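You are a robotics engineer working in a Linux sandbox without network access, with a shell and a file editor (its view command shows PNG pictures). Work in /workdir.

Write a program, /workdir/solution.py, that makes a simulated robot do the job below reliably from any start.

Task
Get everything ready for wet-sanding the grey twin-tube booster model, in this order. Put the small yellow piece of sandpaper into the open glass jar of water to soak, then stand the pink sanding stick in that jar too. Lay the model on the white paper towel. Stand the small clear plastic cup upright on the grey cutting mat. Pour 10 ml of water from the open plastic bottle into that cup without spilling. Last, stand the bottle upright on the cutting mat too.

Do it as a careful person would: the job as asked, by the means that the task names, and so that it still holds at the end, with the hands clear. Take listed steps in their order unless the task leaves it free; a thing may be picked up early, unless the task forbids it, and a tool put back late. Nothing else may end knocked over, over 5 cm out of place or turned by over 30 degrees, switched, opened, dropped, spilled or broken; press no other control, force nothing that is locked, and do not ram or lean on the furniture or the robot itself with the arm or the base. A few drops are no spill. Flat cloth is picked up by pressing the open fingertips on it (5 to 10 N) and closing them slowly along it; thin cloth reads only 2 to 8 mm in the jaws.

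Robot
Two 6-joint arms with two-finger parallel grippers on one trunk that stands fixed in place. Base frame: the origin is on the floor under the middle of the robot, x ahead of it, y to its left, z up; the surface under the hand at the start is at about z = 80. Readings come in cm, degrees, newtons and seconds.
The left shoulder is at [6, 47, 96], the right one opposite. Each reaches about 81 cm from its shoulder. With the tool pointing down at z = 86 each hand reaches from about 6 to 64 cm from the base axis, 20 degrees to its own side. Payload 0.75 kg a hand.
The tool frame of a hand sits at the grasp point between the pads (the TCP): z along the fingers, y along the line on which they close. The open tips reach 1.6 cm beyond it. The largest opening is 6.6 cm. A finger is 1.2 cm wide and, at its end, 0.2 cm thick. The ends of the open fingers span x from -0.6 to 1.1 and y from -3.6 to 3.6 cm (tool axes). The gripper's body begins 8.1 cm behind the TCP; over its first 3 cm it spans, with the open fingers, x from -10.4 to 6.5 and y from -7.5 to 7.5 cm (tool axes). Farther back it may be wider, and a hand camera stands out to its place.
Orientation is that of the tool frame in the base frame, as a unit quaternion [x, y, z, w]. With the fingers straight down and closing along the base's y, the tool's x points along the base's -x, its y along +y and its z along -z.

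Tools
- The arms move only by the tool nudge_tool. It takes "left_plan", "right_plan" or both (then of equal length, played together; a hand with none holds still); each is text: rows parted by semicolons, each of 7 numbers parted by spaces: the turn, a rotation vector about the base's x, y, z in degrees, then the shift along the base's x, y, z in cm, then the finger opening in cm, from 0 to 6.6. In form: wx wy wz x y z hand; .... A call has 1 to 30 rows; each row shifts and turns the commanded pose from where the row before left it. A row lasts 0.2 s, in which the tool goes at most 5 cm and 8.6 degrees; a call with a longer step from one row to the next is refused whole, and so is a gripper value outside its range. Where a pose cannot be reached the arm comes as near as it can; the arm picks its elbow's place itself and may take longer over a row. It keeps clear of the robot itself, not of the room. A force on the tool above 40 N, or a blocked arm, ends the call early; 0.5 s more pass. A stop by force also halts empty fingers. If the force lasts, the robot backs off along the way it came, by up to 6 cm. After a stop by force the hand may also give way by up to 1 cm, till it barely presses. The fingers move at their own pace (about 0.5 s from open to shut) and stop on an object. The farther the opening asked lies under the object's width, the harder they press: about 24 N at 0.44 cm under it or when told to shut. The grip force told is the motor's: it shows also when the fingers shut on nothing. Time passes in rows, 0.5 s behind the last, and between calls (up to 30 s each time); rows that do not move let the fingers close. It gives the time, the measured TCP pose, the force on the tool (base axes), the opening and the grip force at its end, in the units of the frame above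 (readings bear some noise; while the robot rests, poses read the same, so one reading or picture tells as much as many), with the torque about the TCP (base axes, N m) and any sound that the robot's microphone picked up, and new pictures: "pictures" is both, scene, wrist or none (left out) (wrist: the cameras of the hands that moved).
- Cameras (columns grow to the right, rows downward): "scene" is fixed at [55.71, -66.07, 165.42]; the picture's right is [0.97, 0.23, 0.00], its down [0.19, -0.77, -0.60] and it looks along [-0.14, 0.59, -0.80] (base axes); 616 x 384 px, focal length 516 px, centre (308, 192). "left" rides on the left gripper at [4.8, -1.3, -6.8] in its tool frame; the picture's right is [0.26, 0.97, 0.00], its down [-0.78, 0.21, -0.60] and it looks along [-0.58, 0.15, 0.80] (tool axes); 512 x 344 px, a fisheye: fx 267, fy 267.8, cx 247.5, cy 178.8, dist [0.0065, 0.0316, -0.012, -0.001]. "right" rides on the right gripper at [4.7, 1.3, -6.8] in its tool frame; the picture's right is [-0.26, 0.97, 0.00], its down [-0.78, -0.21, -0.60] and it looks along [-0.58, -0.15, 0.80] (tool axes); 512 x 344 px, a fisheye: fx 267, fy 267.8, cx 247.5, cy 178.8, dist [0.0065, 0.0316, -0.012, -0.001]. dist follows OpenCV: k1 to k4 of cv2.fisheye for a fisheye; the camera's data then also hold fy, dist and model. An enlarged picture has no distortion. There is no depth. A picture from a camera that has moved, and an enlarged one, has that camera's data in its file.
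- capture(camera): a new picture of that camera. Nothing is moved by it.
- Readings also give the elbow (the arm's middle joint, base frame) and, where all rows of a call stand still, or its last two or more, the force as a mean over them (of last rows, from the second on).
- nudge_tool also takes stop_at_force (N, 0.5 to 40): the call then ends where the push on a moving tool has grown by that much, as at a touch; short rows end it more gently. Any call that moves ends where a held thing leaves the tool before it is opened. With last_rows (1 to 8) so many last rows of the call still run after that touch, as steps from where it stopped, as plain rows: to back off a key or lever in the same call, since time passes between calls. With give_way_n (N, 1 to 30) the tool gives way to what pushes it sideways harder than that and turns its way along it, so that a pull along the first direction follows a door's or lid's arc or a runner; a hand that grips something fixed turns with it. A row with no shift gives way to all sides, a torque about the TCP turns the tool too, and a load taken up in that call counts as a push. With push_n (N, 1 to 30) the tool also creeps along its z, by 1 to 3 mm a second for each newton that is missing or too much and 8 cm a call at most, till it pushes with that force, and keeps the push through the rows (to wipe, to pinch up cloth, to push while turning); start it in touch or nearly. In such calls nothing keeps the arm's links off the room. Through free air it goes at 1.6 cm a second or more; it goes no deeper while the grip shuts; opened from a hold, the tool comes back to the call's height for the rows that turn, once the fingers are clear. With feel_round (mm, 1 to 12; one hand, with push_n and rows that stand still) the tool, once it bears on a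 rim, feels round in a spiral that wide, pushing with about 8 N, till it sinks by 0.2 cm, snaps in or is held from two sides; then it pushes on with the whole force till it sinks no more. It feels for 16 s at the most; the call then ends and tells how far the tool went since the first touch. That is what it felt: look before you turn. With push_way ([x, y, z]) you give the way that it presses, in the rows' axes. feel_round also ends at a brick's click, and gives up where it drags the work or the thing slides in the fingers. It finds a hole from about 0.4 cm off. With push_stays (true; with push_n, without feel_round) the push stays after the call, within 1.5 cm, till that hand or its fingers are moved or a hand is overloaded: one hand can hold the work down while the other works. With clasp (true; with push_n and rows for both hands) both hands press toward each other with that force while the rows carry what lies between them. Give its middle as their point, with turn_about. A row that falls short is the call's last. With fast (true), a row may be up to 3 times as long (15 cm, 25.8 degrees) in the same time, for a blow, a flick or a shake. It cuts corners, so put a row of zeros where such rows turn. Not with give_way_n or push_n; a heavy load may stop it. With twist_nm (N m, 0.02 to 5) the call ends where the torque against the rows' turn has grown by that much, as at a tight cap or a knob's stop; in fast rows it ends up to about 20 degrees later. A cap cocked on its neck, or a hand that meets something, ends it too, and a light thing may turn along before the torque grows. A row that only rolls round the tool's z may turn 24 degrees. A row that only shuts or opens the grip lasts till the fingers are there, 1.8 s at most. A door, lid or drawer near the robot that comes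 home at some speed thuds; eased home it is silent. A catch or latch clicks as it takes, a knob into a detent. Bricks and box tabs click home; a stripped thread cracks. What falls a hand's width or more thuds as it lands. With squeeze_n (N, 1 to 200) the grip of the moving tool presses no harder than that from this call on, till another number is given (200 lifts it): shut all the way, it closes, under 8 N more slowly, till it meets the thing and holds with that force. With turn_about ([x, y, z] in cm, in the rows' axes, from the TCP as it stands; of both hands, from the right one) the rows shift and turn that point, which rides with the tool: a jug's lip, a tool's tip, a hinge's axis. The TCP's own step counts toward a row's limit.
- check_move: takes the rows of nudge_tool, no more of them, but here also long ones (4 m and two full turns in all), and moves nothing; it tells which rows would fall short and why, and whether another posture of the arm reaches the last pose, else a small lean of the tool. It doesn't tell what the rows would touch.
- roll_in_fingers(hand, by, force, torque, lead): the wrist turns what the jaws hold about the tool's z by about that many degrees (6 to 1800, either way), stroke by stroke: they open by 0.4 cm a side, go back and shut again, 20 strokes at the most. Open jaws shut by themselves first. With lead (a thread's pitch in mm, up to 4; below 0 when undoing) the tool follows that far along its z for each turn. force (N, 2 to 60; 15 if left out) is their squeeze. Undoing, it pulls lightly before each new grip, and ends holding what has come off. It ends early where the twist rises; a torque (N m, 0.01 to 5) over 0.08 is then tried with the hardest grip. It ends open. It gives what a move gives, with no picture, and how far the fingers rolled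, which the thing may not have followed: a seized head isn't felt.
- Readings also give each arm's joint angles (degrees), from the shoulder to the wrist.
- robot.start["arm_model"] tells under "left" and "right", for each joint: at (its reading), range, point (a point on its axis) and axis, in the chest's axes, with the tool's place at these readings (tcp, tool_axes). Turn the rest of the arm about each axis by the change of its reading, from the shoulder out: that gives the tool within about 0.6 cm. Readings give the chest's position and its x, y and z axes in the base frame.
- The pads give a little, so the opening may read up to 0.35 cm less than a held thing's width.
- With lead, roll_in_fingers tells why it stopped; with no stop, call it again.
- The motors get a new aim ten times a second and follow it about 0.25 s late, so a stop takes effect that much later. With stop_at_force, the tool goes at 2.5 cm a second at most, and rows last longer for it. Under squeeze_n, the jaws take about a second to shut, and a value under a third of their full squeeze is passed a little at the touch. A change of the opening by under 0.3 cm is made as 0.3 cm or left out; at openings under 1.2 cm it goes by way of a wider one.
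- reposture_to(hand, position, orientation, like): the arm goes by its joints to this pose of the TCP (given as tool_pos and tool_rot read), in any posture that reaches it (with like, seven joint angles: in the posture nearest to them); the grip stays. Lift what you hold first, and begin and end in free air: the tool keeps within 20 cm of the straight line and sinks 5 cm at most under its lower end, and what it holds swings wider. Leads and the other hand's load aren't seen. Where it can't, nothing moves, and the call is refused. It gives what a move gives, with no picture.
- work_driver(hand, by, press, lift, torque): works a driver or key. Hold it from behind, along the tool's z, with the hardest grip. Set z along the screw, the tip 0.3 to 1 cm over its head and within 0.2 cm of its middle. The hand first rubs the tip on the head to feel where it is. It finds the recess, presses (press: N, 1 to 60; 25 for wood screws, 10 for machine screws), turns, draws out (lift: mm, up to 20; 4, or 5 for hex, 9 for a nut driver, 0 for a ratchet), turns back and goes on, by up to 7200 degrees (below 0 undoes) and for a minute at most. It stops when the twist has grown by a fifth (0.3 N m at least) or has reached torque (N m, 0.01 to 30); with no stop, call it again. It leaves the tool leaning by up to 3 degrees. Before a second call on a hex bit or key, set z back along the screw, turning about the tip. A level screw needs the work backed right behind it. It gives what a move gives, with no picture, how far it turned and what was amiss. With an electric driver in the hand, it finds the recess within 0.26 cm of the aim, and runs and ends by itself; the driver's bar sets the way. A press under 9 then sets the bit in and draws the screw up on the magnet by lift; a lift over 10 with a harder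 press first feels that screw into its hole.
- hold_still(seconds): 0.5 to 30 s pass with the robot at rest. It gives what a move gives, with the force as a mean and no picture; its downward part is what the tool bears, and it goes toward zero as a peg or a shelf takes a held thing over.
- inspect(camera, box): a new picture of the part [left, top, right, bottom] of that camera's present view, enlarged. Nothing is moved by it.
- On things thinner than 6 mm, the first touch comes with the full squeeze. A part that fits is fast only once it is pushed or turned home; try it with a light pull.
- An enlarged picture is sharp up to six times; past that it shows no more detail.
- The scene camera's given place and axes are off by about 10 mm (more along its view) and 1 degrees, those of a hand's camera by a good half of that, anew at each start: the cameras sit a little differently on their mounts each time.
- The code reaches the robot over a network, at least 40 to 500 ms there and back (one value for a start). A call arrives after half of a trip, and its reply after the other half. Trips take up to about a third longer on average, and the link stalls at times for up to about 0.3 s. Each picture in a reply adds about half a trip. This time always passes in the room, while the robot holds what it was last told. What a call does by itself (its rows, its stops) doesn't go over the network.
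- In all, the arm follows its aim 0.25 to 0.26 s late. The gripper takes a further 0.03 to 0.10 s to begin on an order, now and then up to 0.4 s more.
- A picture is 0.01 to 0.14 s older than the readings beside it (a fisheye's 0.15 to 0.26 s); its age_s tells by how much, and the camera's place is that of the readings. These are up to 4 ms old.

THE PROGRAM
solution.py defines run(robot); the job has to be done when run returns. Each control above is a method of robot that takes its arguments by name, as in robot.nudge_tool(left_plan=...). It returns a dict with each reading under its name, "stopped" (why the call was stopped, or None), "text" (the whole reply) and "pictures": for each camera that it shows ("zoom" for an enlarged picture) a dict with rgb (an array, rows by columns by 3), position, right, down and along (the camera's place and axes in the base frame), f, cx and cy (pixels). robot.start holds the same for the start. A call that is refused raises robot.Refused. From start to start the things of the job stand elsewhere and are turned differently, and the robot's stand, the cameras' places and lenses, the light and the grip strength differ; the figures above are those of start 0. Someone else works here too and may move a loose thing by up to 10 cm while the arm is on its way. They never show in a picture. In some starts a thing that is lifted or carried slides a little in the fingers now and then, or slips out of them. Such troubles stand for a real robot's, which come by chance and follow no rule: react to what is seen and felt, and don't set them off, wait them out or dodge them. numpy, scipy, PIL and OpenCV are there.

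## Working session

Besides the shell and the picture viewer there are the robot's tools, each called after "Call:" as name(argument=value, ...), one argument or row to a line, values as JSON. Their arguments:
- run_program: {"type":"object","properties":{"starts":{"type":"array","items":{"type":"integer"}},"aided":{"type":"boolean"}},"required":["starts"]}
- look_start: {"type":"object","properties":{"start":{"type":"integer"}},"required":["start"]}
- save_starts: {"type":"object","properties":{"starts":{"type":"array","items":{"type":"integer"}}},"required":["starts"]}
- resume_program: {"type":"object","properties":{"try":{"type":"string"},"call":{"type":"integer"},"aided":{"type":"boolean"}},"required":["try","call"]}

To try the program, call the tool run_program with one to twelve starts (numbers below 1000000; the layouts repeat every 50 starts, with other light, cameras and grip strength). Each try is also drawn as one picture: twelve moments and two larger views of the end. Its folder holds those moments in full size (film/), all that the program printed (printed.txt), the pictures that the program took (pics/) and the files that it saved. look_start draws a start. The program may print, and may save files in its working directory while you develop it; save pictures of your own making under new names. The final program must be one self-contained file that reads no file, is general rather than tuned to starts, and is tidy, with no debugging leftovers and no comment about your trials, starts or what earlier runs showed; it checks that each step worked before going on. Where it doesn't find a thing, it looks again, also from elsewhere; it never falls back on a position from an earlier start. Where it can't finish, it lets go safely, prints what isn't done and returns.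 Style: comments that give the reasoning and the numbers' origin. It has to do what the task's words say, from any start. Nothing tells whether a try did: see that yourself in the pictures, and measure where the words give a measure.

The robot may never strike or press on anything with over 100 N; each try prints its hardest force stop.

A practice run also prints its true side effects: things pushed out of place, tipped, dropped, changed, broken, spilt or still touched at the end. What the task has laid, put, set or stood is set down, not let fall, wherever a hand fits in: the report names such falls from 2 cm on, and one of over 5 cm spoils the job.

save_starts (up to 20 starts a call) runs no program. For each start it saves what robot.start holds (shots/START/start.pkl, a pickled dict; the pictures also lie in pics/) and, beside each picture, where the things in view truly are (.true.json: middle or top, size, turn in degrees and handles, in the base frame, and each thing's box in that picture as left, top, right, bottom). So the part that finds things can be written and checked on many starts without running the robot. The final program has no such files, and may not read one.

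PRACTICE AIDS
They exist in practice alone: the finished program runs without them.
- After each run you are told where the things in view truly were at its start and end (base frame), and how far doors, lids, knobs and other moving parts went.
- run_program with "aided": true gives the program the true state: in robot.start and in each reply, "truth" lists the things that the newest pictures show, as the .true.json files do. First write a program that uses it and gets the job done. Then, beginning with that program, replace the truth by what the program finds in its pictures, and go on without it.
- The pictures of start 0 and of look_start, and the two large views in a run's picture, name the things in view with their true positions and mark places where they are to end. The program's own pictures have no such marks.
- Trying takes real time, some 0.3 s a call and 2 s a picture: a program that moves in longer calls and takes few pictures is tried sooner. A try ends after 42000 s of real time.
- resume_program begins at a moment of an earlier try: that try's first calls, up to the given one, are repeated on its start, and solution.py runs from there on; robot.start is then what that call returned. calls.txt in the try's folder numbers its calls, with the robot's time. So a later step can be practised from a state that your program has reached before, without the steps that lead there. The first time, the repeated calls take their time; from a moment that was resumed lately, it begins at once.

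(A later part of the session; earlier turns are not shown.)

Call:
run_program(
  starts=[69,70,71,72,73,74,75,76,78,80,81,84],
  aided=true,
)

```text
start 69: the program ran to its end; ended at 378 s after 208 calls; force stops 0; side effects: none; picture: runs/032_start69/film.png
truly, at the start (base frame, cm): curled sandpaper middle [33.5, -16.5, 80.2], its own corners [[33.5, -13.6, 80.0], [30.8, -17.6, 80.0], [33.6, -19.4, 80.0], [36.2, -15.4, 80.0]], 100% lying open; rinse jar middle [33.8, -2.7, 83.7], turned 91.0 degrees; fine sanding stick middle [24.8, 10.4, 80.4], turned 89.0 degrees; twin booster model middle [60.3, -10.4, 81.8], turned -126.0 degrees; paper towel middle [41.0, -37.0, 80.0], its own corners [[32.4, -23.6, 80.3], [34.1, -51.4, 80.1], [49.6, -50.5, 80.0], [47.9, -22.6, 80.3]], 100% lying open; water cup middle [41.7, -13.3, 81.9], turned -24.0 degrees; cutting mat top [67.5, -9.0, 80.2], turned -90.0 degrees; water bottle middle [43.4, -0.1, 88.1], turned -44.0 degrees; unpainted model wing middle [55.0, 22.5, 80.2], turned -95.0 degrees; black clamp handle middle [62.5, 15.5, 80.7], turned to -0.0 degrees (shut 0.0, open 40.0); stirring stick middle [51.5, 32.0, 80.1], turned -87.0 degrees
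truly, at the end (base frame, cm): rinse jar middle [33.8, -2.7, 83.7], turned 91.0 degrees; fine sanding stick middle [33.5, -1.2, 87.1], turned 102.0 degrees; twin booster model middle [65.7, -8.2, 81.8], turned -129.0 degrees; paper towel middle [41.0, -37.0, 80.0], its own corners [[32.4, -23.6, 80.3], [34.1, -51.4, 80.1], [49.6, -50.5, 80.0], [47.9, -22.6, 80.3]], 100% lying open; water cup middle [41.7, -13.3, 81.9], turned -24.0 degrees; cutting mat top [67.5, -9.0, 80.2], turned -90.0 degrees; water bottle middle [43.4, -0.1, 88.1], turned -44.0 degrees
truly, parts that move: black clamp handle turns from 0 (shut) to 40 (open) degrees: -0 at the start, -0 to -0 on the way, -0 at the end; shaker jar holder turns from -50 (shut) to 50 (open) degrees: 0 at the start, 0 to 0 on the way, 0 at the end; shaker switch turns from -13 (shut) to 13 (open) degrees: -13 at the start, -13 to -13 on the way, -13 at the end
calibrated on 6 + 6 pictures, to 0.34 px
done: sandpaper into the jar
done: sanding stick into the jar
trying again, as the right arm was stopped: stopped in row 5 (right hand): the held thing left the tool; the commanded pose is now the measured one
the model is 6.1 cm from where it was taken to be
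trying again, as no hand can get at the model
trying again, as no hand can get at the model
trying again, as no hand can get at the model
giving up, as 4 tries with the model failed
not done: model onto the towel; cup onto the mat; 10 ml into the cup, bottle onto the mat

start 70: the program ran to its end; ended at 562 s after 370 calls; force stops 0; side effects: none; picture: runs/032_start70/film.png
truly, at the start (base frame, cm): curled sandpaper middle [33.5, -16.5, 80.2], its own corners [[33.5, -13.6, 80.0], [30.8, -17.6, 80.0], [33.6, -19.4, 80.0], [36.2, -15.4, 80.0]], 100% lying open; rinse jar middle [30.4, -7.3, 83.7], turned 83.0 degrees; fine sanding stick middle [26.6, 5.9, 80.4], turned -143.0 degrees; twin booster model middle [60.3, -10.3, 81.8], turned -126.0 degrees; paper towel middle [41.0, -37.0, 80.0], its own corners [[32.4, -23.5, 80.3], [34.1, -51.4, 80.1], [49.6, -50.5, 80.0], [47.9, -22.6, 80.3]], 100% lying open; water cup middle [39.8, -2.8, 81.9], turned -10.0 degrees; cutting mat top [67.5, -9.0, 80.2], turned -90.0 degrees; water bottle middle [30.3, 18.9, 88.1], turned -1.0 degrees; unpainted model wing middle [55.0, 22.5, 80.2], turned -95.0 degrees; stirring stick middle [51.5, 32.0, 80.1], turned -87.0 degrees
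truly, at the end (base frame, cm): curled sandpaper middle [30.5, -7.1, 81.0], its own corners [[28.0, -6.6, 82.1], [32.6, -6.1, 81.8], [32.9, -7.2, 80.5], [28.7, -9.0, 80.5]], 67% lying open; rinse jar middle [30.4, -7.3, 83.7], turned 83.0 degrees; fine sanding stick middle [29.3, -6.1, 87.3], turned 132.0 degrees; twin booster model middle [41.1, -36.6, 81.7], turned -86.0 degrees; paper towel middle [41.0, -37.0, 80.0], its own corners [[32.4, -23.5, 80.4], [34.1, -51.4, 80.1], [49.6, -50.5, 80.0], [47.9, -22.6, 80.3]], 100% lying open; water cup middle [55.7, 3.0, 82.1], turned 53.0 degrees; cutting mat top [67.5, -9.0, 80.2], turned -90.0 degrees; water bottle middle [54.1, -5.3, 88.3], turned 71.0 degrees
truly, parts that move: black clamp handle turns from 0 (shut) to 40 (open) degrees: -0 at the start, -0 to -0 on the way, -0 at the end; shaker switch turns from -13 (shut) to 13 (open) degrees: -13 at the start, -13 to -13 on the way, -13 at the end
calibrated on 6 + 6 pictures, to 0.32 px
done: sandpaper into the jar
done: sanding stick into the jar
done: model onto the towel
done: cup onto the mat
poured 10.4 ml
done: 10 ml into the cup, bottle onto the mat

start 71: the program ran to its end; ended at 527 s after 341 calls; force stops 0; side effects: none; picture: runs/032_start71/film.png
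truly, at the start (base frame, cm): curled sandpaper middle [33.5, -16.5, 80.2], its own corners [[33.5, -13.6, 80.0], [30.8, -17.6, 80.0], [33.6, -19.4, 80.0], [36.2, -15.4, 80.0]], 100% lying open; rinse jar middle [40.5, -11.8, 83.7], turned 96.0 degrees; fine sanding stick middle [27.2, 4.6, 80.4], turned -22.0 degrees; twin booster model middle [60.3, -10.4, 81.8], turned -126.0 degrees; paper towel middle [41.0, -37.0, 80.0], its own corners [[32.4, -23.6, 80.3], [34.1, -51.4, 80.1], [49.6, -50.5, 80.0], [47.9, -22.6, 80.3]], 100% lying open; water cup middle [43.0, -1.7, 81.9], turned -107.0 degrees; cutting mat top [67.5, -9.0, 80.2], turned -90.0 degrees; water bottle middle [38.2, 14.8, 88.1], turned 87.0 degrees; unpainted model wing middle [55.0, 22.5, 80.2], turned -95.0 degrees; cutting mat middle [67.2, -14.9, 80.1], turned -90.0 degrees; display base middle [58.0, -47.5, 81.0], turned -90.0 degrees; black clamp handle middle [62.5, 15.5, 80.7], turned to -0.0 degrees (shut 0.0, open 40.0); stirring stick middle [51.5, 32.0, 80.1], turned -87.0 degrees
truly, at the end (base frame, cm): curled sandpaper middle [40.4, -11.2, 81.0], its own corners [[38.1, -10.9, 82.4], [42.6, -10.3, 81.7], [42.6, -11.4, 80.4], [38.5, -13.0, 80.4]], 60% lying open; rinse jar middle [40.5, -11.8, 83.7], turned 96.0 degrees; fine sanding stick middle [39.5, -10.3, 87.5], turned -54.0 degrees; twin booster model middle [41.1, -36.8, 81.7], turned -86.0 degrees; paper towel middle [41.0, -37.0, 80.0], its own corners [[32.4, -23.6, 80.4], [34.1, -51.4, 80.1], [49.6, -50.5, 80.0], [47.9, -22.6, 80.3]], 100% lying open; water cup middle [53.9, 4.8, 82.1], turned -44.0 degrees; cutting mat top [67.5, -9.0, 80.2], turned -90.0 degrees; water bottle middle [62.2, 4.7, 88.3], turned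 170.0 degrees
truly, parts that move: black clamp handle turns from 0 (shut) to 40 (open) degrees: -0 at the start, -0 to -0 on the way, -0 at the end; shaker jar holder turns from -50 (shut) to 50 (open) degrees: 0 at the start, 0 to 0 on the way, 0 at the end; shaker switch turns from -13 (shut) to 13 (open) degrees: -13 at the start, -13 to -13 on the way, -13 at the end
calibrated on 6 + 6 pictures, to 0.26 px
done: sandpaper into the jar
done: sanding stick into the jar
done: model onto the towel
done: cup onto the mat
poured 10.1 ml
done: 10 ml into the cup, bottle onto the mat

start 72: the program ran to its end; ended at 670 s after 445 calls; force stops 0; side effects: none; picture: runs/032_start72/film.png
truly, at the start (base frame, cm): curled sandpaper middle [38.5, -21.5, 80.2], its own corners [[38.5, -18.6, 80.0], [35.8, -22.6, 80.0], [38.6, -24.4, 80.0], [41.2, -20.4, 80.0]], 100% lying open; rinse jar middle [50.2, -21.5, 83.7], turned -113.0 degrees; fine sanding stick middle [29.8, -15.2, 80.4], turned -119.0 degrees; twin booster model middle [65.3, -15.3, 81.8], turned -126.0 degrees; paper towel middle [46.0, -42.0, 80.0], its own corners [[37.4, -28.5, 80.3], [39.1, -56.4, 80.1], [54.6, -55.5, 80.0], [52.9, -27.6, 80.3]], 100% lying open; water cup middle [45.0, -7.5, 81.9], turned -152.0 degrees; cutting mat top [72.5, -14.0, 80.2], turned -90.0 degrees; water bottle middle [40.3, 7.4, 88.1], turned -24.0 degrees; unpainted model wing middle [60.0, 17.5, 80.2], turned -95.0 degrees; stirring stick middle [56.5, 27.0, 80.1], turned -87.0 degrees
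truly, at the end (base frame, cm): curled sandpaper middle [50.3, -21.8, 81.6], its own corners [[48.4, -23.5, 82.8], [52.8, -22.1, 81.5], [52.3, -21.0, 80.5], [47.9, -21.5, 80.4]], 56% lying open; rinse jar middle [50.2, -21.5, 83.7], turned -113.0 degrees; fine sanding stick middle [51.0, -22.9, 87.1], turned -60.0 degrees; twin booster model middle [46.0, -41.8, 81.7], turned -86.0 degrees; paper towel middle [46.0, -42.0, 80.0], its own corners [[37.4, -28.5, 80.4], [39.1, -56.4, 80.1], [54.6, -55.5, 80.0], [52.9, -27.6, 80.3]], 100% lying open; water cup middle [59.3, -11.2, 82.1], turned -137.0 degrees; cutting mat top [72.5, -14.0, 80.2], turned -90.0 degrees; water bottle middle [41.2, 7.3, 88.1], turned -24.0 degrees; paint shaker plug middle [40.0, 60.3, 88.0], turned 0.0 degrees
truly, parts that move: black clamp handle turns from 0 (shut) to 40 (open) degrees: -0 at the start, -0 to -0 on the way, -0 at the end; shaker jar holder turns from -50 (shut) to 50 (open) degrees: 0 at the start, 0 to 0 on the way, 0 at the end; shaker switch turns from -13 (shut) to 13 (open) degrees: -13 at the start, -13 to -13 on the way, -13 at the end; booth fan switch turns from -13 (shut) to 13 (open) degrees: -13 at the start, -13 to -13 on the way, -13 at the end
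calibrated on 5 + 6 pictures, to 0.29 px
done: sandpaper into the jar
done: sanding stick into the jar
trying again, as the right arm was stopped: stopped in row 1 (right hand): the held thing left the tool; the commanded pose is now the measured one
done: model onto the towel
done: cup onto the mat
trying again, as the water in the cup is not to be seen as it was
trying again, as the water in the cup is not to be seen as it was
trying again, as the water in the cup is not to be seen as it was
trying again, as the water in the cup is not to be seen as it was
giving up, as 4 tries with the bottle failed
not done: 10 ml into the cup, bottle onto the mat

start 73: the program ran to its end; ended at 875 s after 409 calls; force stops 0; side effects: none; picture: runs/032_start73/film.png
truly, at the start (base frame, cm): curled sandpaper middle [33.5, -21.5, 80.2], its own corners [[33.5, -18.6, 80.0], [30.8, -22.6, 80.0], [33.6, -24.4, 80.0], [36.2, -20.4, 80.0]], 100% lying open; rinse jar middle [35.3, -10.3, 83.7], turned 89.0 degrees; fine sanding stick middle [27.3, -7.2, 80.4], turned -77.0 degrees; twin booster model middle [60.3, -15.4, 81.8], turned -126.0 degrees; paper towel middle [41.0, -42.0, 80.0], its own corners [[32.4, -28.6, 80.3], [34.1, -56.4, 80.1], [49.6, -55.5, 80.0], [47.9, -27.6, 80.3]], 100% lying open; water cup middle [38.5, -2.6, 81.9], turned 78.0 degrees; cutting mat top [67.5, -14.0, 80.2], turned -90.0 degrees; water bottle middle [27.2, 10.4, 88.1], turned 91.0 degrees; unpainted model wing middle [55.0, 17.5, 80.2], turned -95.0 degrees; cutting mat middle [67.2, -19.9, 80.1], turned -90.0 degrees; stirring stick middle [51.5, 27.0, 80.1], turned -87.0 degrees; black clamp handle middle [62.5, 10.5, 80.7], turned to -0.0 degrees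 (shut 0.0, open 40.0); spring clamp middle [63.7, 11.7, 80.6], turned -52.0 degrees
truly, at the end (base frame, cm): curled sandpaper middle [35.5, -10.4, 81.3], its own corners [[33.5, -12.2, 82.0], [37.9, -11.0, 81.3], [37.4, -9.4, 80.6], [33.1, -9.4, 80.6]], 68% lying open; rinse jar middle [35.3, -10.3, 83.7], turned 89.0 degrees; fine sanding stick middle [35.1, -11.9, 87.2], turned 82.0 degrees; twin booster model middle [41.0, -41.9, 81.7], turned -86.0 degrees; paper towel middle [41.0, -42.0, 80.0], its own corners [[32.4, -28.5, 80.3], [34.1, -56.4, 80.1], [49.6, -55.5, 80.0], [47.9, -27.6, 80.3]], 100% lying open; water cup middle [53.9, -10.0, 82.1], turned 54.0 degrees; cutting mat top [67.5, -14.0, 80.2], turned -90.0 degrees; water bottle middle [55.6, -18.0, 88.3], turned 51.0 degrees
truly, parts that move: black clamp handle turns from 0 (shut) to 40 (open) degrees: -0 at the start, -0 to -0 on the way, -0 at the end; shaker switch turns from -13 (shut) to 13 (open) degrees: -13 at the start, -13 to -13 on the way, -13 at the end; booth fan switch turns from -13 (shut) to 13 (open) degrees: -13 at the start, -13 to -13 on the way, -13 at the end; shaker jar holder turns from -50 (shut) to 50 (open) degrees: 0 at the start, 0 to 0 on the way, 0 at the end
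calibrated on 5 + 6 pictures, to 0.26 px
done: sandpaper into the jar
done: sanding stick into the jar
done: model onto the towel
done: cup onto the mat
poured 10.2 ml
done: 10 ml into the cup, bottle onto the mat

start 74: the program ran to its end; ended at 580 s after 357 calls; force stops 0; side effects: none; picture: runs/032_start74/film.png
truly, at the start (base frame, cm): curled sandpaper middle [33.5, -16.5, 80.2], its own corners [[33.5, -13.6, 80.0], [30.8, -17.6, 80.0], [33.6, -19.4, 80.0], [36.2, -15.4, 80.0]], 100% lying open; rinse jar middle [40.1, -13.7, 83.7], turned 95.0 degrees; fine sanding stick middle [29.2, 1.3, 80.4], turned 5.0 degrees; twin booster model middle [60.3, -10.3, 81.8], turned -126.0 degrees; paper towel middle [41.0, -37.0, 80.0], its own corners [[32.4, -23.5, 80.3], [34.1, -51.4, 80.1], [49.6, -50.5, 80.0], [47.9, -22.6, 80.3]], 100% lying open; water cup middle [46.5, 0.7, 81.9], turned 120.0 degrees; cutting mat top [67.5, -9.0, 80.2], turned -90.0 degrees; water bottle middle [40.4, 9.9, 88.1], turned 86.0 degrees; unpainted model wing middle [55.0, 22.5, 80.2], turned -95.0 degrees; stirring stick middle [51.5, 32.0, 80.1], turned -87.0 degrees; black clamp handle middle [62.5, 15.5, 80.7], turned to -0.0 degrees (shut 0.0, open 40.0)
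truly, at the end (base frame, cm): curled sandpaper middle [40.2, -13.6, 80.8], its own corners [[37.8, -14.9, 80.4], [42.5, -14.7, 80.4], [42.5, -13.0, 80.6], [38.2, -11.9, 80.4]], 81% lying open; rinse jar middle [40.1, -13.7, 83.7], turned 95.0 degrees; fine sanding stick middle [39.6, -12.2, 87.1], turned -70.0 degrees; twin booster model middle [41.2, -35.8, 81.7], turned -86.0 degrees; paper towel middle [41.1, -37.0, 80.0], its own corners [[32.4, -23.6, 80.4], [34.3, -51.5, 80.1], [49.7, -50.5, 80.0], [47.9, -22.6, 80.3]], 100% lying open; water cup middle [55.6, -6.4, 82.1], turned 73.0 degrees; cutting mat top [67.5, -9.0, 80.2], turned -90.0 degrees; water bottle middle [62.2, -11.6, 88.3], turned 57.0 degrees
truly, parts that move: black clamp handle turns from 0 (shut) to 40 (open) degrees: -0 at the start, -0 to -0 on the way, -0 at the end; shaker jar holder turns from -50 (shut) to 50 (open) degrees: 0 at the start, 0 to 0 on the way, 0 at the end; shaker switch turns from -13 (shut) to 13 (open) degrees: -13 at the start, -13 to -13 on the way, -13 at the end
calibrated on 5 + 6 pictures, to 0.33 px
done: sandpaper into the jar
done: sanding stick into the jar
done: model onto the towel
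done: cup onto the mat
poured 9.9 ml
done: 10 ml into the cup, bottle onto the mat

start 75: the program ran to its end; ended at 524 s after 363 calls; force stops 0; side effects: none; picture: runs/032_start75/film.png
truly, at the start (base frame, cm): curled sandpaper middle [33.5, -11.5, 80.2], its own corners [[33.5, -8.6, 80.0], [30.8, -12.6, 80.0], [33.6, -14.4, 80.0], [36.2, -10.4, 80.0]], 100% lying open; rinse jar middle [43.7, -6.6, 83.7], turned 66.0 degrees; fine sanding stick middle [27.5, 7.3, 80.4], turned 145.0 degrees; twin booster model middle [60.3, -5.4, 81.8], turned -126.0 degrees; paper towel middle [41.0, -32.0, 80.0], its own corners [[32.4, -18.6, 80.3], [34.1, -46.4, 80.1], [49.6, -45.5, 80.0], [47.9, -17.6, 80.3]], 100% lying open; water cup middle [40.8, 3.7, 81.9], turned -106.0 degrees; cutting mat top [67.5, -4.0, 80.2], turned -90.0 degrees; water bottle middle [43.5, 26.5, 88.1], turned 98.0 degrees; unpainted model wing middle [55.0, 27.5, 80.2], turned -95.0 degrees; cutting mat middle [67.2, -9.9, 80.1], turned -90.0 degrees; stirring stick middle [51.5, 37.0, 80.1], turned -87.0 degrees; black clamp handle middle [62.5, 20.5, 80.7], turned to -0.0 degrees (shut 0.0, open 40.0)
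truly, at the end (base frame, cm): curled sandpaper middle [43.6, -6.6, 81.4], its own corners [[41.5, -8.0, 82.5], [46.0, -7.3, 81.5], [45.7, -5.8, 80.4], [41.2, -5.8, 80.5]], 59% lying open; rinse jar middle [43.7, -6.6, 83.7], turned 66.0 degrees; fine sanding stick middle [44.2, -8.1, 87.2], turned 108.0 degrees; twin booster model middle [40.7, -31.5, 81.7], turned -88.0 degrees; paper towel middle [40.7, -32.0, 80.0], its own corners [[32.4, -18.4, 80.4], [33.5, -46.3, 80.1], [49.0, -45.7, 80.0], [47.9, -17.8, 80.3]], 100% lying open; water cup middle [55.3, 7.7, 82.1], turned -165.0 degrees; cutting mat top [67.5, -4.0, 80.2], turned -90.0 degrees; water bottle middle [63.6, 7.9, 88.3], turned 144.0 degrees
truly, parts that move: black clamp handle turns from 0 (shut) to 40 (open) degrees: -0 at the start, -0 to -0 on the way, -0 at the end; shaker switch turns from -13 (shut) to 13 (open) degrees: -13 at the start, -13 to -13 on the way, -13 at the end; shaker jar holder turns from -50 (shut) to 50 (open) degrees: 0 at the start, 0 to 0 on the way, 0 at the end
calibrated on 6 + 6 pictures, to 0.31 px
done: sandpaper into the jar
done: sanding stick into the jar
done: model onto the towel
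done: cup onto the mat
poured 9.7 ml
done: 10 ml into the cup, bottle onto the mat

start 76: the program ran to its end; ended at 664 s after 384 calls; force stops 0; side effects: none; picture: runs/032_start76/film.png
truly, at the start (base frame, cm): curled sandpaper middle [38.5, -21.5, 80.2], its own corners [[38.5, -18.6, 80.0], [35.8, -22.6, 80.0], [38.6, -24.4, 80.0], [41.2, -20.4, 80.0]], 100% lying open; rinse jar middle [47.4, -17.2, 83.7], turned -154.0 degrees; fine sanding stick middle [34.2, -10.0, 80.4], turned 53.0 degrees; twin booster model middle [65.3, -15.3, 81.8], turned -126.0 degrees; paper towel middle [46.0, -42.0, 80.0], its own corners [[37.4, -28.5, 80.3], [39.1, -56.4, 80.1], [54.6, -55.5, 80.0], [52.9, -27.6, 80.3]], 100% lying open; water cup middle [50.5, -4.3, 81.9], turned 130.0 degrees; cutting mat top [72.5, -14.0, 80.2], turned -90.0 degrees; water bottle middle [45.2, 6.5, 88.1], turned 21.0 degrees; unpainted model wing middle [60.0, 17.5, 80.2], turned -95.0 degrees; stirring stick middle [56.5, 27.0, 80.1], turned -87.0 degrees
truly, at the end (base frame, cm): curled sandpaper middle [47.7, -17.1, 80.7], its own corners [[45.8, -19.2, 80.4], [50.1, -17.5, 80.4], [49.6, -15.7, 80.8], [45.1, -16.1, 80.5]], 82% lying open; rinse jar middle [47.5, -17.2, 83.7], turned -155.0 degrees; fine sanding stick middle [47.8, -19.4, 88.0], turned 99.0 degrees; twin booster model middle [46.4, -41.4, 81.7], turned -84.0 degrees; paper towel middle [46.2, -42.0, 80.0], its own corners [[37.5, -28.7, 80.3], [39.5, -56.5, 80.1], [55.0, -55.4, 80.0], [52.9, -27.5, 80.3]], 100% lying open; water cup middle [59.1, -8.7, 82.1], turned 147.0 degrees; cutting mat top [72.5, -14.0, 80.2], turned -90.0 degrees; water bottle middle [60.8, -15.8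, 88.3], turned 10.0 degrees; paint shaker plug middle [40.0, 60.3, 88.0], turned 0.0 degrees
truly, parts that move: shaker switch turns from -13 (shut) to 13 (open) degrees: -13 at the start, -13 to -13 on the way, -13 at the end; black clamp handle turns from 0 (shut) to 40 (open) degrees: -0 at the start, -0 to -0 on the way, -0 at the end; booth fan switch turns from -13 (shut) to 13 (open) degrees: -13 at the start, -13 to -13 on the way, -13 at the end
calibrated on 5 + 6 pictures, to 0.35 px
done: sandpaper into the jar
done: sanding stick into the jar
done: model onto the towel
done: cup onto the mat
poured 10.3 ml
done: 10 ml into the cup, bottle onto the mat

start 78: the program ran to its end; ended at 626 s after 360 calls; force stops 0; side effects: none; picture: runs/032_start78/film.png
truly, at the start (base frame, cm): curled sandpaper middle [33.5, -21.5, 80.2], its own corners [[33.5, -18.6, 80.0], [30.8, -22.6, 80.0], [33.6, -24.4, 80.0], [36.2, -20.4, 80.0]], 100% lying open; rinse jar middle [45.3, -21.4, 83.7], turned -154.0 degrees; fine sanding stick middle [25.5, -12.4, 80.4], turned 52.0 degrees; twin booster model middle [60.3, -15.3, 81.8], turned -126.0 degrees; paper towel middle [41.0, -42.0, 80.0], its own corners [[32.4, -28.5, 80.3], [34.1, -56.4, 80.1], [49.6, -55.5, 80.0], [47.9, -27.6, 80.3]], 100% lying open; water cup middle [39.0, -8.0, 81.9], turned -176.0 degrees; cutting mat top [67.5, -14.0, 80.2], turned -90.0 degrees; water bottle middle [34.1, 11.3, 88.1], turned -106.0 degrees; unpainted model wing middle [55.0, 17.5, 80.2], turned -95.0 degrees; stirring stick middle [51.5, 27.0, 80.1], turned -87.0 degrees; black clamp handle middle [62.5, 10.5, 80.7], turned to -0.0 degrees (shut 0.0, open 40.0); spring clamp middle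 [63.7, 11.7, 80.6], turned -52.0 degrees; display base middle [58.0, -52.5, 81.0], turned -90.0 degrees
truly, at the end (base frame, cm): curled sandpaper middle [45.2, -21.5, 81.5], its own corners [[43.6, -23.5, 82.6], [47.8, -21.4, 81.5], [47.0, -20.2, 80.6], [42.7, -21.5, 80.4]], 63% lying open; rinse jar middle [45.3, -21.4, 83.7], turned -155.0 degrees; fine sanding stick middle [46.3, -22.8, 87.4], turned -56.0 degrees; twin booster model middle [40.8, -41.5, 81.7], turned -88.0 degrees; paper towel middle [40.9, -42.0, 80.0], its own corners [[32.4, -28.5, 80.4], [34.0, -56.4, 80.1], [49.5, -55.5, 80.0], [47.9, -27.6, 80.3]], 100% lying open; water cup middle [53.9, -10.2, 82.1], turned -140.0 degrees; cutting mat top [67.5, -14.0, 80.2], turned -90.0 degrees; water bottle middle [60.7, -18.0, 88.3], turned -158.0 degrees; paint shaker plug middle [35.0, 60.3, 88.0], turned 0.0 degrees
truly, parts that move: black clamp handle turns from 0 (shut) to 40 (open) degrees: -0 at the start, -0 to -0 on the way, -0 at the end; shaker jar holder turns from -50 (shut) to 50 (open) degrees: 0 at the start, 0 to 0 on the way, 0 at the end; shaker switch turns from -13 (shut) to 13 (open) degrees: -13 at the start, -13 to -13 on the way, -13 at the end; booth fan switch turns from -13 (shut) to 13 (open) degrees: -13 at the start, -13 to -13 on the way, -13 at the end
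calibrated on 5 + 6 pictures, to 0.25 px
done: sandpaper into the jar
done: sanding stick into the jar
done: model onto the towel
done: cup onto the mat
poured 12.2 ml
done: 10 ml into the cup, bottle onto the mat

start 80: the program ran to its end; ended at 711 s after 381 calls; force stops 0; side effects: none; picture: runs/032_start80/film.png
truly, at the start (base frame, cm): curled sandpaper middle [33.5, -11.5, 80.2], its own corners [[33.5, -8.6, 80.0], [30.8, -12.6, 80.0], [33.6, -14.4, 80.0], [36.2, -10.4, 80.0]], 100% lying open; rinse jar middle [44.2, -8.3, 83.7], turned 64.0 degrees; fine sanding stick middle [28.2, 11.6, 80.4], turned 114.0 degrees; twin booster model middle [60.3, -5.3, 81.8], turned -126.0 degrees; paper towel middle [41.0, -32.0, 80.0], its own corners [[32.4, -18.5, 80.3], [34.1, -46.4, 80.1], [49.6, -45.5, 80.0], [47.9, -17.6, 80.3]], 100% lying open; water cup middle [45.6, 3.1, 81.9], turned -1.0 degrees; cutting mat top [67.5, -4.0, 80.2], turned -90.0 degrees; water bottle middle [45.4, 12.8, 88.1], turned -171.0 degrees; unpainted model wing middle [55.0, 27.5, 80.2], turned -95.0 degrees
truly, at the end (base frame, cm): curled sandpaper middle [44.1, -8.4, 81.6], its own corners [[42.6, -10.4, 82.9], [46.6, -8.1, 81.7], [45.9, -7.1, 80.7], [41.7, -8.8, 80.4]], 55% lying open; rinse jar middle [44.2, -8.3, 83.7], turned 64.0 degrees; fine sanding stick middle [43.9, -9.8, 87.1], turned 79.0 degrees; twin booster model middle [40.4, -31.8, 81.7], turned -89.0 degrees; paper towel middle [40.8, -32.1, 80.0], its own corners [[32.7, -18.5, 80.4], [33.6, -46.4, 80.1], [49.1, -45.8, 80.0], [48.0, -17.9, 80.3]], 100% lying open; water cup middle [53.8, 3.2, 82.1], turned 29.0 degrees; cutting mat top [67.5, -4.0, 80.2], turned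 -90.0 degrees; water bottle middle [55.6, -7.9, 88.3], turned -163.0 degrees
truly, parts that move: black clamp handle turns from 0 (shut) to 40 (open) degrees: -0 at the start, -0 to -0 on the way, -0 at the end; shaker switch turns from -13 (shut) to 13 (open) degrees: -13 at the start, -13 to -13 on the way, -13 at the end
calibrated on 5 + 5 pictures, to 0.34 px
done: sandpaper into the jar
done: sanding stick into the jar
done: model onto the towel
done: cup onto the mat
poured 9.5 ml
done: 10 ml into the cup, bottle onto the mat

start 81: the program ran to its end; ended at 590 s after 423 calls; force stops 0; side effects: none; picture: runs/032_start81/film.png
truly, at the start (base frame, cm): curled sandpaper middle [38.5, -21.5, 80.2], its own corners [[38.5, -18.6, 80.0], [35.8, -22.6, 80.0], [38.6, -24.4, 80.0], [41.2, -20.4, 80.0]], 100% lying open; rinse jar middle [39.7, -12.9, 83.7], turned 117.0 degrees; fine sanding stick middle [30.3, -15.5, 80.4], turned 82.0 degrees; twin booster model middle [65.3, -15.4, 81.8], turned -126.0 degrees; paper towel middle [46.0, -42.0, 80.0], its own corners [[37.4, -28.6, 80.3], [39.1, -56.4, 80.1], [54.6, -55.5, 80.0], [52.9, -27.6, 80.3]], 100% lying open; water cup middle [43.4, -4.5, 81.9], turned -114.0 degrees; cutting mat top [72.5, -14.0, 80.2], turned -90.0 degrees; water bottle middle [45.8, 16.2, 88.1], turned -66.0 degrees; unpainted model wing middle [60.0, 17.5, 80.2], turned -95.0 degrees; stirring stick middle [56.5, 27.0, 80.1], turned -87.0 degrees
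truly, at the end (base frame, cm): curled sandpaper middle [40.0, -12.5, 81.6], its own corners [[37.8, -12.8, 83.3], [42.0, -14.1, 81.7], [42.0, -12.7, 80.4], [37.8, -11.2, 80.6]], 53% lying open; rinse jar middle [39.7, -12.8, 83.7], turned 117.0 degrees; fine sanding stick middle [39.2, -14.3, 87.1], turned 71.0 degrees; twin booster model middle [46.1, -41.8, 81.7], turned -85.0 degrees; paper towel middle [46.1, -42.0, 80.0], its own corners [[37.5, -28.6, 80.3], [39.3, -56.4, 80.1], [54.8, -55.4, 80.0], [52.9, -27.6, 80.3]], 100% lying open; water cup middle [58.9, -7.0, 82.1], turned -62.0 degrees; cutting mat top [72.5, -14.0, 80.2], turned -90.0 degrees; water bottle middle [62.4, -15.3, 88.3], turned -104.0 degrees; paint shaker plug middle [40.0, 60.3, 88.0], turned 0.0 degrees
truly, parts that move: black clamp handle turns from 0 (shut) to 40 (open) degrees: -0 at the start, -0 to -0 on the way, -0 at the end; shaker jar holder turns from -50 (shut) to 50 (open) degrees: 0 at the start, 0 to 0 on the way, 0 at the end; shaker switch turns from -13 (shut) to 13 (open) degrees: -13 at the start, -13 to -13 on the way, -13 at the end; booth fan switch turns from -13 (shut) to 13 (open) degrees: -13 at the start, -13 to -13 on the way, -13 at the end
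calibrated on 5 + 6 pictures, to 0.28 px
done: sandpaper into the jar
done: sanding stick into the jar
done: model onto the towel
done: cup onto the mat
poured 10.2 ml
the bottle is 1.7 cm from where it was taken to be
done: 10 ml into the cup, bottle onto the mat

start 84: the program ran to its end; ended at 556 s after 381 calls; force stops 0; side effects: none; picture: runs/032_start84/film.png
truly, at the start (base frame, cm): curled sandpaper middle [38.5, -21.5, 80.2], its own corners [[38.5, -18.6, 80.0], [35.8, -22.6, 80.0], [38.6, -24.4, 80.0], [41.2, -20.4, 80.0]], 100% lying open; rinse jar middle [44.2, -13.4, 83.7], turned -82.0 degrees; fine sanding stick middle [30.6, -2.2, 80.4], turned 3.0 degrees; twin booster model middle [65.3, -15.4, 81.8], turned -126.0 degrees; paper towel middle [46.0, -42.0, 80.0], its own corners [[37.4, -28.6, 80.3], [39.1, -56.4, 80.1], [54.6, -55.5, 80.0], [52.9, -27.6, 80.3]], 100% lying open; water cup middle [42.6, -3.1, 81.9], turned -82.0 degrees; cutting mat top [72.5, -14.0, 80.2], turned -90.0 degrees; water bottle middle [39.8, 4.4, 88.1], turned -13.0 degrees; unpainted model wing middle [60.0, 17.5, 80.2], turned -95.0 degrees; display base middle [63.0, -52.5, 81.0], turned -90.0 degrees; stirring stick middle [56.5, 27.0, 80.1], turned -87.0 degrees; cutting mat middle [72.2, -19.9, 80.1], turned -90.0 degrees
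truly, at the end (base frame, cm): curled sandpaper middle [43.9, -13.3, 80.7], its own corners [[42.7, -15.8, 80.4], [46.4, -12.8, 80.4], [45.5, -11.6, 80.5], [41.2, -13.0, 80.4]], 85% lying open; rinse jar middle [43.8, -13.5, 83.7], turned -85.0 degrees; fine sanding stick middle [44.7, -14.9, 87.3], turned 125.0 degrees; twin booster model middle [46.3, -42.5, 81.7], turned -85.0 degrees; paper towel middle [46.1, -42.0, 80.0], its own corners [[37.4, -28.6, 80.3], [39.4, -56.5, 80.1], [54.8, -55.4, 80.0], [52.8, -27.5, 80.3]], 100% lying open; water cup middle [59.1, -8.4, 82.1], turned -101.0 degrees; cutting mat top [72.5, -14.0, 80.2], turned -90.0 degrees; water bottle middle [60.8, -16.6, 88.3], turned -34.0 degrees
truly, parts that move: shaker switch turns from -13 (shut) to 13 (open) degrees: -13 at the start, -13 to -13 on the way, -13 at the end; black clamp handle turns from 0 (shut) to 40 (open) degrees: -0 at the start, -0 to -0 on the way, -0 at the end; booth fan switch turns from -13 (shut) to 13 (open) degrees: -13 at the start, -13 to -13 on the way, -13 at the end; booth light switch turns from -13 (shut) to 13 (open) degrees: -13 at the start, -13 to -13 on the way, -13 at the end
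calibrated on 6 + 6 pictures, to 0.36 px
done: sandpaper into the jar
done: sanding stick into the jar
done: model onto the towel
done: cup onto the mat
poured 11.3 ml
done: 10 ml into the cup, bottle onto the mat
```

```bash
cd /workdir; ls runs | tail -15; wc -l src/*.py; cat runs/032_start69/log.txt | cut -c1-260 | tail -80
```

```text
031_start33
031_start34
031_start57
032_start69
032_start70
032_start71
032_start72
032_start73
032_start74
032_start75
032_start76
032_start78
032_start80
032_start81
032_start84
  234 src/a_head.py
  122 src/b_mat.py
  259 src/c_arm.py
  139 src/d_sight.py
  132 src/e_things.py
  228 src/f_bench.py
  228 src/g_plan.py
  208 src/h_look.py
  123 src/i_pour.py
  318 src/j_job.py
 1991 total
    # track name=bottle thing=[43.58  0.   80.  ] stayed=[44.48 -0.43 80.  ]/0.07 moved=[46.16 -1.73 80.  ]/0.10
    # track name=jar thing=[33.93 -2.57 80.  ] stayed=[34.09 -1.97 80.  ]/0.26 moved=[34.14 -1.99 80.  ]/0.26
    # track name=model thing=[59.69 -9.6  80.2 ]53 stayed=[59.76 -9.53 80.2 ]53/0.95 moved=[59.7  -9.55 80.2 ]53/0.95
168 294.0 real 587 +2.4 inspect right   
    # own name=model thing=[59.76 -9.53 80.2 ]53 stayed=[59.8  -9.57 80.2 ]53/0.68
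169 297.6 real 588 +1.4 nudge_tool  right rows 5 pos [54.51, -13.07, 91.85] F [1.2, 1.2, 5.9] w 3.80  
170 298.4 real 589 +0.7 nudge_tool  right rows 1 pos [54.5, -13.08, 91.8] F [2.1, 1.3, 6.4] w 3.80  
171 298.4 real 590 +0.8 inspect scene   
172 298.4 real 591 +0.9 inspect right   
    # track name=bottle thing=[43.58  0.   80.  ] stayed=[43.73  0.   80.  ]/0.21 moved=[43.75  0.   80.  ]/0.21
    # track name=jar thing=[33.93 -2.57 80.  ] stayed=[34.09 -2.04 80.  ]/0.25 moved=[34.14 -2.07 80.  ]/0.25
    # track name=model thing=[59.8  -9.57 80.2 ]53 stayed=[59.73 -9.57 80.2 ]53/0.93 moved=[59.75 -9.58 80.2 ]53/0.92
173 298.4 real 595 +2.5 inspect right   
    # own name=model thing=[59.73 -9.57 80.2 ]53 stayed=[59.73 -9.57 80.2 ]53/0.64
174 302.0 real 597 +1.8 nudge_tool  right rows 5 pos [56.26, -11.11, 88.07] F [-15.9, -11.5, 1.5] w 3.80  
175 302.8 real 598 +0.9 nudge_tool  right rows 1 pos [56.27, -11.08, 88.06] F [-14.7, -10.0, 2.5] w 3.80  
176 302.8 real 598 +0.7 inspect scene   
177 302.8 real 600 +1.2 inspect right   
    # track name=bottle thing=[43.58  0.   80.  ] stayed=[43.36  0.74 80.  ]/0.03 moved=[46.28 -0.83 80.  ]/0.13
    # track name=jar thing=[33.93 -2.57 80.  ] stayed=[34.09 -2.04 80.  ]/0.25 moved=[34.14 -2.07 80.  ]/0.26
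    # track name=model thing=[59.73 -9.57 80.2 ]53 stayed=[59.82 -8.81 80.2 ]52/0.47 moved=[65.73 -8.39 80.2 ]51/0.87
  >> the model is 6.1 cm from where it was taken to be
178 302.8 real 604 +2.7 inspect right   
    # own name=model thing=[65.73 -8.39 80.2 ]51 stayed=[66.   -8.12 80.2 ]51/0.52
179 306.1 real 606 +1.8 nudge_tool  right rows 4 pos [55.07, -12.79, 93.31] F [17.3, 10.5, -3.2] w 3.80  
  >> trying again, as no hand can get at the model
180 310.9 real 610 +4.5 nudge_tool  right rows 21 pos [38.57, -19.34, 115.89] F [13.3, 8.4, 7.4] w 3.80  
181 315.8 real 615 +4.4 nudge_tool  right rows 21 pos [18.16, -32.67, 117.06] F [5.0, 2.2, 4.9] w 3.80  
182 315.8 real 615 +0.7 inspect scene   
    # track name=bottle thing=[43.58  0.   80.  ] stayed=[43.58  0.   80.  ]/0.77 moved=[43.58  0.   80.  ]/0.77
    # track name=jar thing=[33.93 -2.57 80.  ] stayed=[33.93 -2.57 80.  ]/0.00 moved=[ 44.51 -15.03  80.  ]/0.03
    # track name=model thing=[65.92 -8.14 80.2 ]51 stayed=[65.55 -8.44 80.2 ]51/0.67 moved=[65.57 -8.4  80.2 ]51/0.67
183 315.8 real 619 +2.0 inspect scene   
    # track name=bottle thing=[43.58  0.   80.  ] stayed=[43.58  0.   80.  ]/0.00 moved=[ 31.58 -12.    80.  ]/0.00
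    # track name=jar thing=[33.93 -2.57 80.  ] stayed=[33.93 -2.57 80.  ]/0.00 moved=[ 24.36 -16.22  80.  ]/0.08
    # track name=paper towel thing=[ 41.17 -36.97  80.  ]93 stayed=[ 41.17 -36.97  80.  ]94/0.86 moved=[ 41.16 -36.99  80.  ]94/0.86
184 322.7 real 625 +4.9 nudge_tool  right rows 18 pos [41.39, -16.26, 118.33] F [-13.0, -7.5, -9.8] w 6.61  
185 326.6 real 630 +4.1 nudge_tool  right rows 17 pos [59.9, -9.46, 101.12] F [28.2, 17.2, 4.6] w 6.61  
186 327.4 real 630 +0.7 nudge_tool  right rows 1 pos [59.89, -9.48, 101.14] F [28.3, 15.9, 5.4] w 6.61  
187 327.4 real 631 +1.2 inspect right   
188 327.4 real 632 +0.7 inspect scene   
    # track name=model thing=[65.55 -8.44 80.2 ]51 stayed=[65.78 -8.29 80.2 ]51/0.99 moved=[65.8  -8.24 80.2 ]51/0.99
  >> trying again, as no hand can get at the model
189 332.6 real 638 +4.9 nudge_tool  right rows 16 pos [38.93, -17.55, 118.76] F [13.6, 8.4, 7.7] w 6.61  
190 336.4 real 642 +3.4 nudge_tool  right rows 16 pos [18.07, -32.88, 117.15] F [3.2, 6.9, 8.2] w 6.61  
191 336.4 real 642 +0.7 inspect scene   
    # track name=bottle thing=[43.58  0.   80.  ] stayed=[43.58  0.   80.  ]/0.76 moved=[43.58  0.   80.  ]/0.76
    # track name=jar thing=[33.93 -2.57 80.  ] stayed=[33.93 -2.57 80.  ]/0.00 moved=[41.96 -8.87 80.  ]/0.04
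    # track name=model thing=[65.78 -8.29 80.2 ]51 stayed=[65.63 -8.37 80.2 ]51/0.67 moved=[65.73 -8.3  80.2 ]51/0.67
192 336.4 real 645 +1.6 inspect scene   
    # track name=bottle thing=[43.58  0.   80.  ] stayed=[43.58  0.   80.  ]/0.00 moved=[ 31.58 -12.    80.  ]/0.00
    # track name=jar thing=[33.93 -2.57 80.  ] stayed=[33.93 -2.57 80.  ]/0.00 moved=[ 24.28 -14.41  80.  ]/0.07
    # track name=paper towel thing=[ 41.17 -36.97  80.  ]94 stayed=[ 41.1  -36.97  80.  ]94/0.87 moved=[ 41.15 -36.94  80.  ]93/0.87
193 343.1 real 654 +6.0 nudge_tool  right rows 18 pos [41.57, -16.48, 118.68] F [-13.3, -6.9, -10.7] w 6.61  
194 347.0 real 658 +4.0 nudge_tool  right rows 17 pos [60.13, -9.37, 101.49] F [28.4, 16.9, 5.4] w 6.61  
195 347.8 real 658 +0.7 nudge_tool  right rows 1 pos [60.13, -9.38, 101.5] F [28.0, 16.1, 5.0] w 6.61  
196 347.8 real 659 +0.9 inspect right   
197 347.8 real 660 +0.7 inspect scene   
    # track name=model thing=[65.63 -8.37 80.2 ]51 stayed=[65.78 -8.22 80.2 ]51/0.98 moved=[65.79 -8.25 80.2 ]51/0.99
  >> trying again, as no hand can get at the model
198 353.0 real 666 +4.8 nudge_tool  right rows 16 pos [38.85, -17.55, 119.23] F [12.2, 8.2, 8.1] w 6.61  
199 356.8 real 670 +4.1 nudge_tool  right rows 16 pos [17.93, -32.93, 117.21] F [4.3, 6.1, 6.7] w 6.61  
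200 356.8 real 671 +0.7 inspect scene   
    # track name=bottle thing=[43.58  0.   80.  ] stayed=[43.58  0.   80.  ]/0.76 moved=[43.58  0.   80.  ]/0.76
    # track name=jar thing=[33.93 -2.57 80.  ] stayed=[33.93 -2.57 80.  ]/0.00 moved=[41.67 -8.43 80.  ]/0.05
    # track name=model thing=[65.78 -8.22 80.2 ]51 stayed=[65.7  -8.31 80.2 ]51/0.68 moved=[65.7  -8.35 80.2 ]51/0.68
201 356.8 real 674 +1.7 inspect scene   
    # track name=bottle thing=[43.58  0.   80.  ] stayed=[43.58  0.   80.  ]/0.00 moved=[ 31.58 -12.    80.  ]/0.00
    # track name=jar thing=[33.93 -2.57 80.  ] stayed=[33.93 -2.57 80.  ]/0.00 moved=[ 24.28 -14.87  80.  ]/0.07
    # track name=paper towel thing=[ 41.1  -36.97  80.  ]94 stayed=[ 41.17 -36.97  80.  ]93/0.90 moved=[ 41.16 -36.99  80.  ]93/0.89
202 363.7 real 681 +5.5 nudge_tool  right rows 18 pos [41.37, -16.26, 118.91] F [-12.5, -7.8, -9.8] w 6.61  
203 367.7 real 685 +4.3 nudge_tool  right rows 17 pos [60.19, -9.35, 101.68] F [28.3, 15.9, 4.8] w 6.61  
204 368.5 real 686 +0.8 nudge_tool  right rows 1 pos [60.19, -9.36, 101.67] F [29.1, 15.4, 5.5] w 6.61  
205 368.5 real 687 +1.2 inspect right   
206 368.5 real 688 +0.6 inspect scene   
    # track name=model thing=[65.7  -8.31 80.2 ]51 stayed=[65.78 -8.24 80.2 ]51/0.98 moved=[65.79 -8.26 80.2 ]51/0.99
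  >> giving up, as 4 tries with the model failed
not done: model onto the towel; cup onto the mat; 10 ml into the cup, bottle onto the mat
207 373.8 real 694 +4.6 nudge_tool  right rows 16 pos [38.84, -17.58, 119.14] F [13.0, 7.8, 8.3] w 6.61  
208 377.7 real 697 +3.4 nudge_tool  right rows 16 pos [17.91, -32.91, 117.13] F [5.6, 2.1, 9.7] w 6.61  
```

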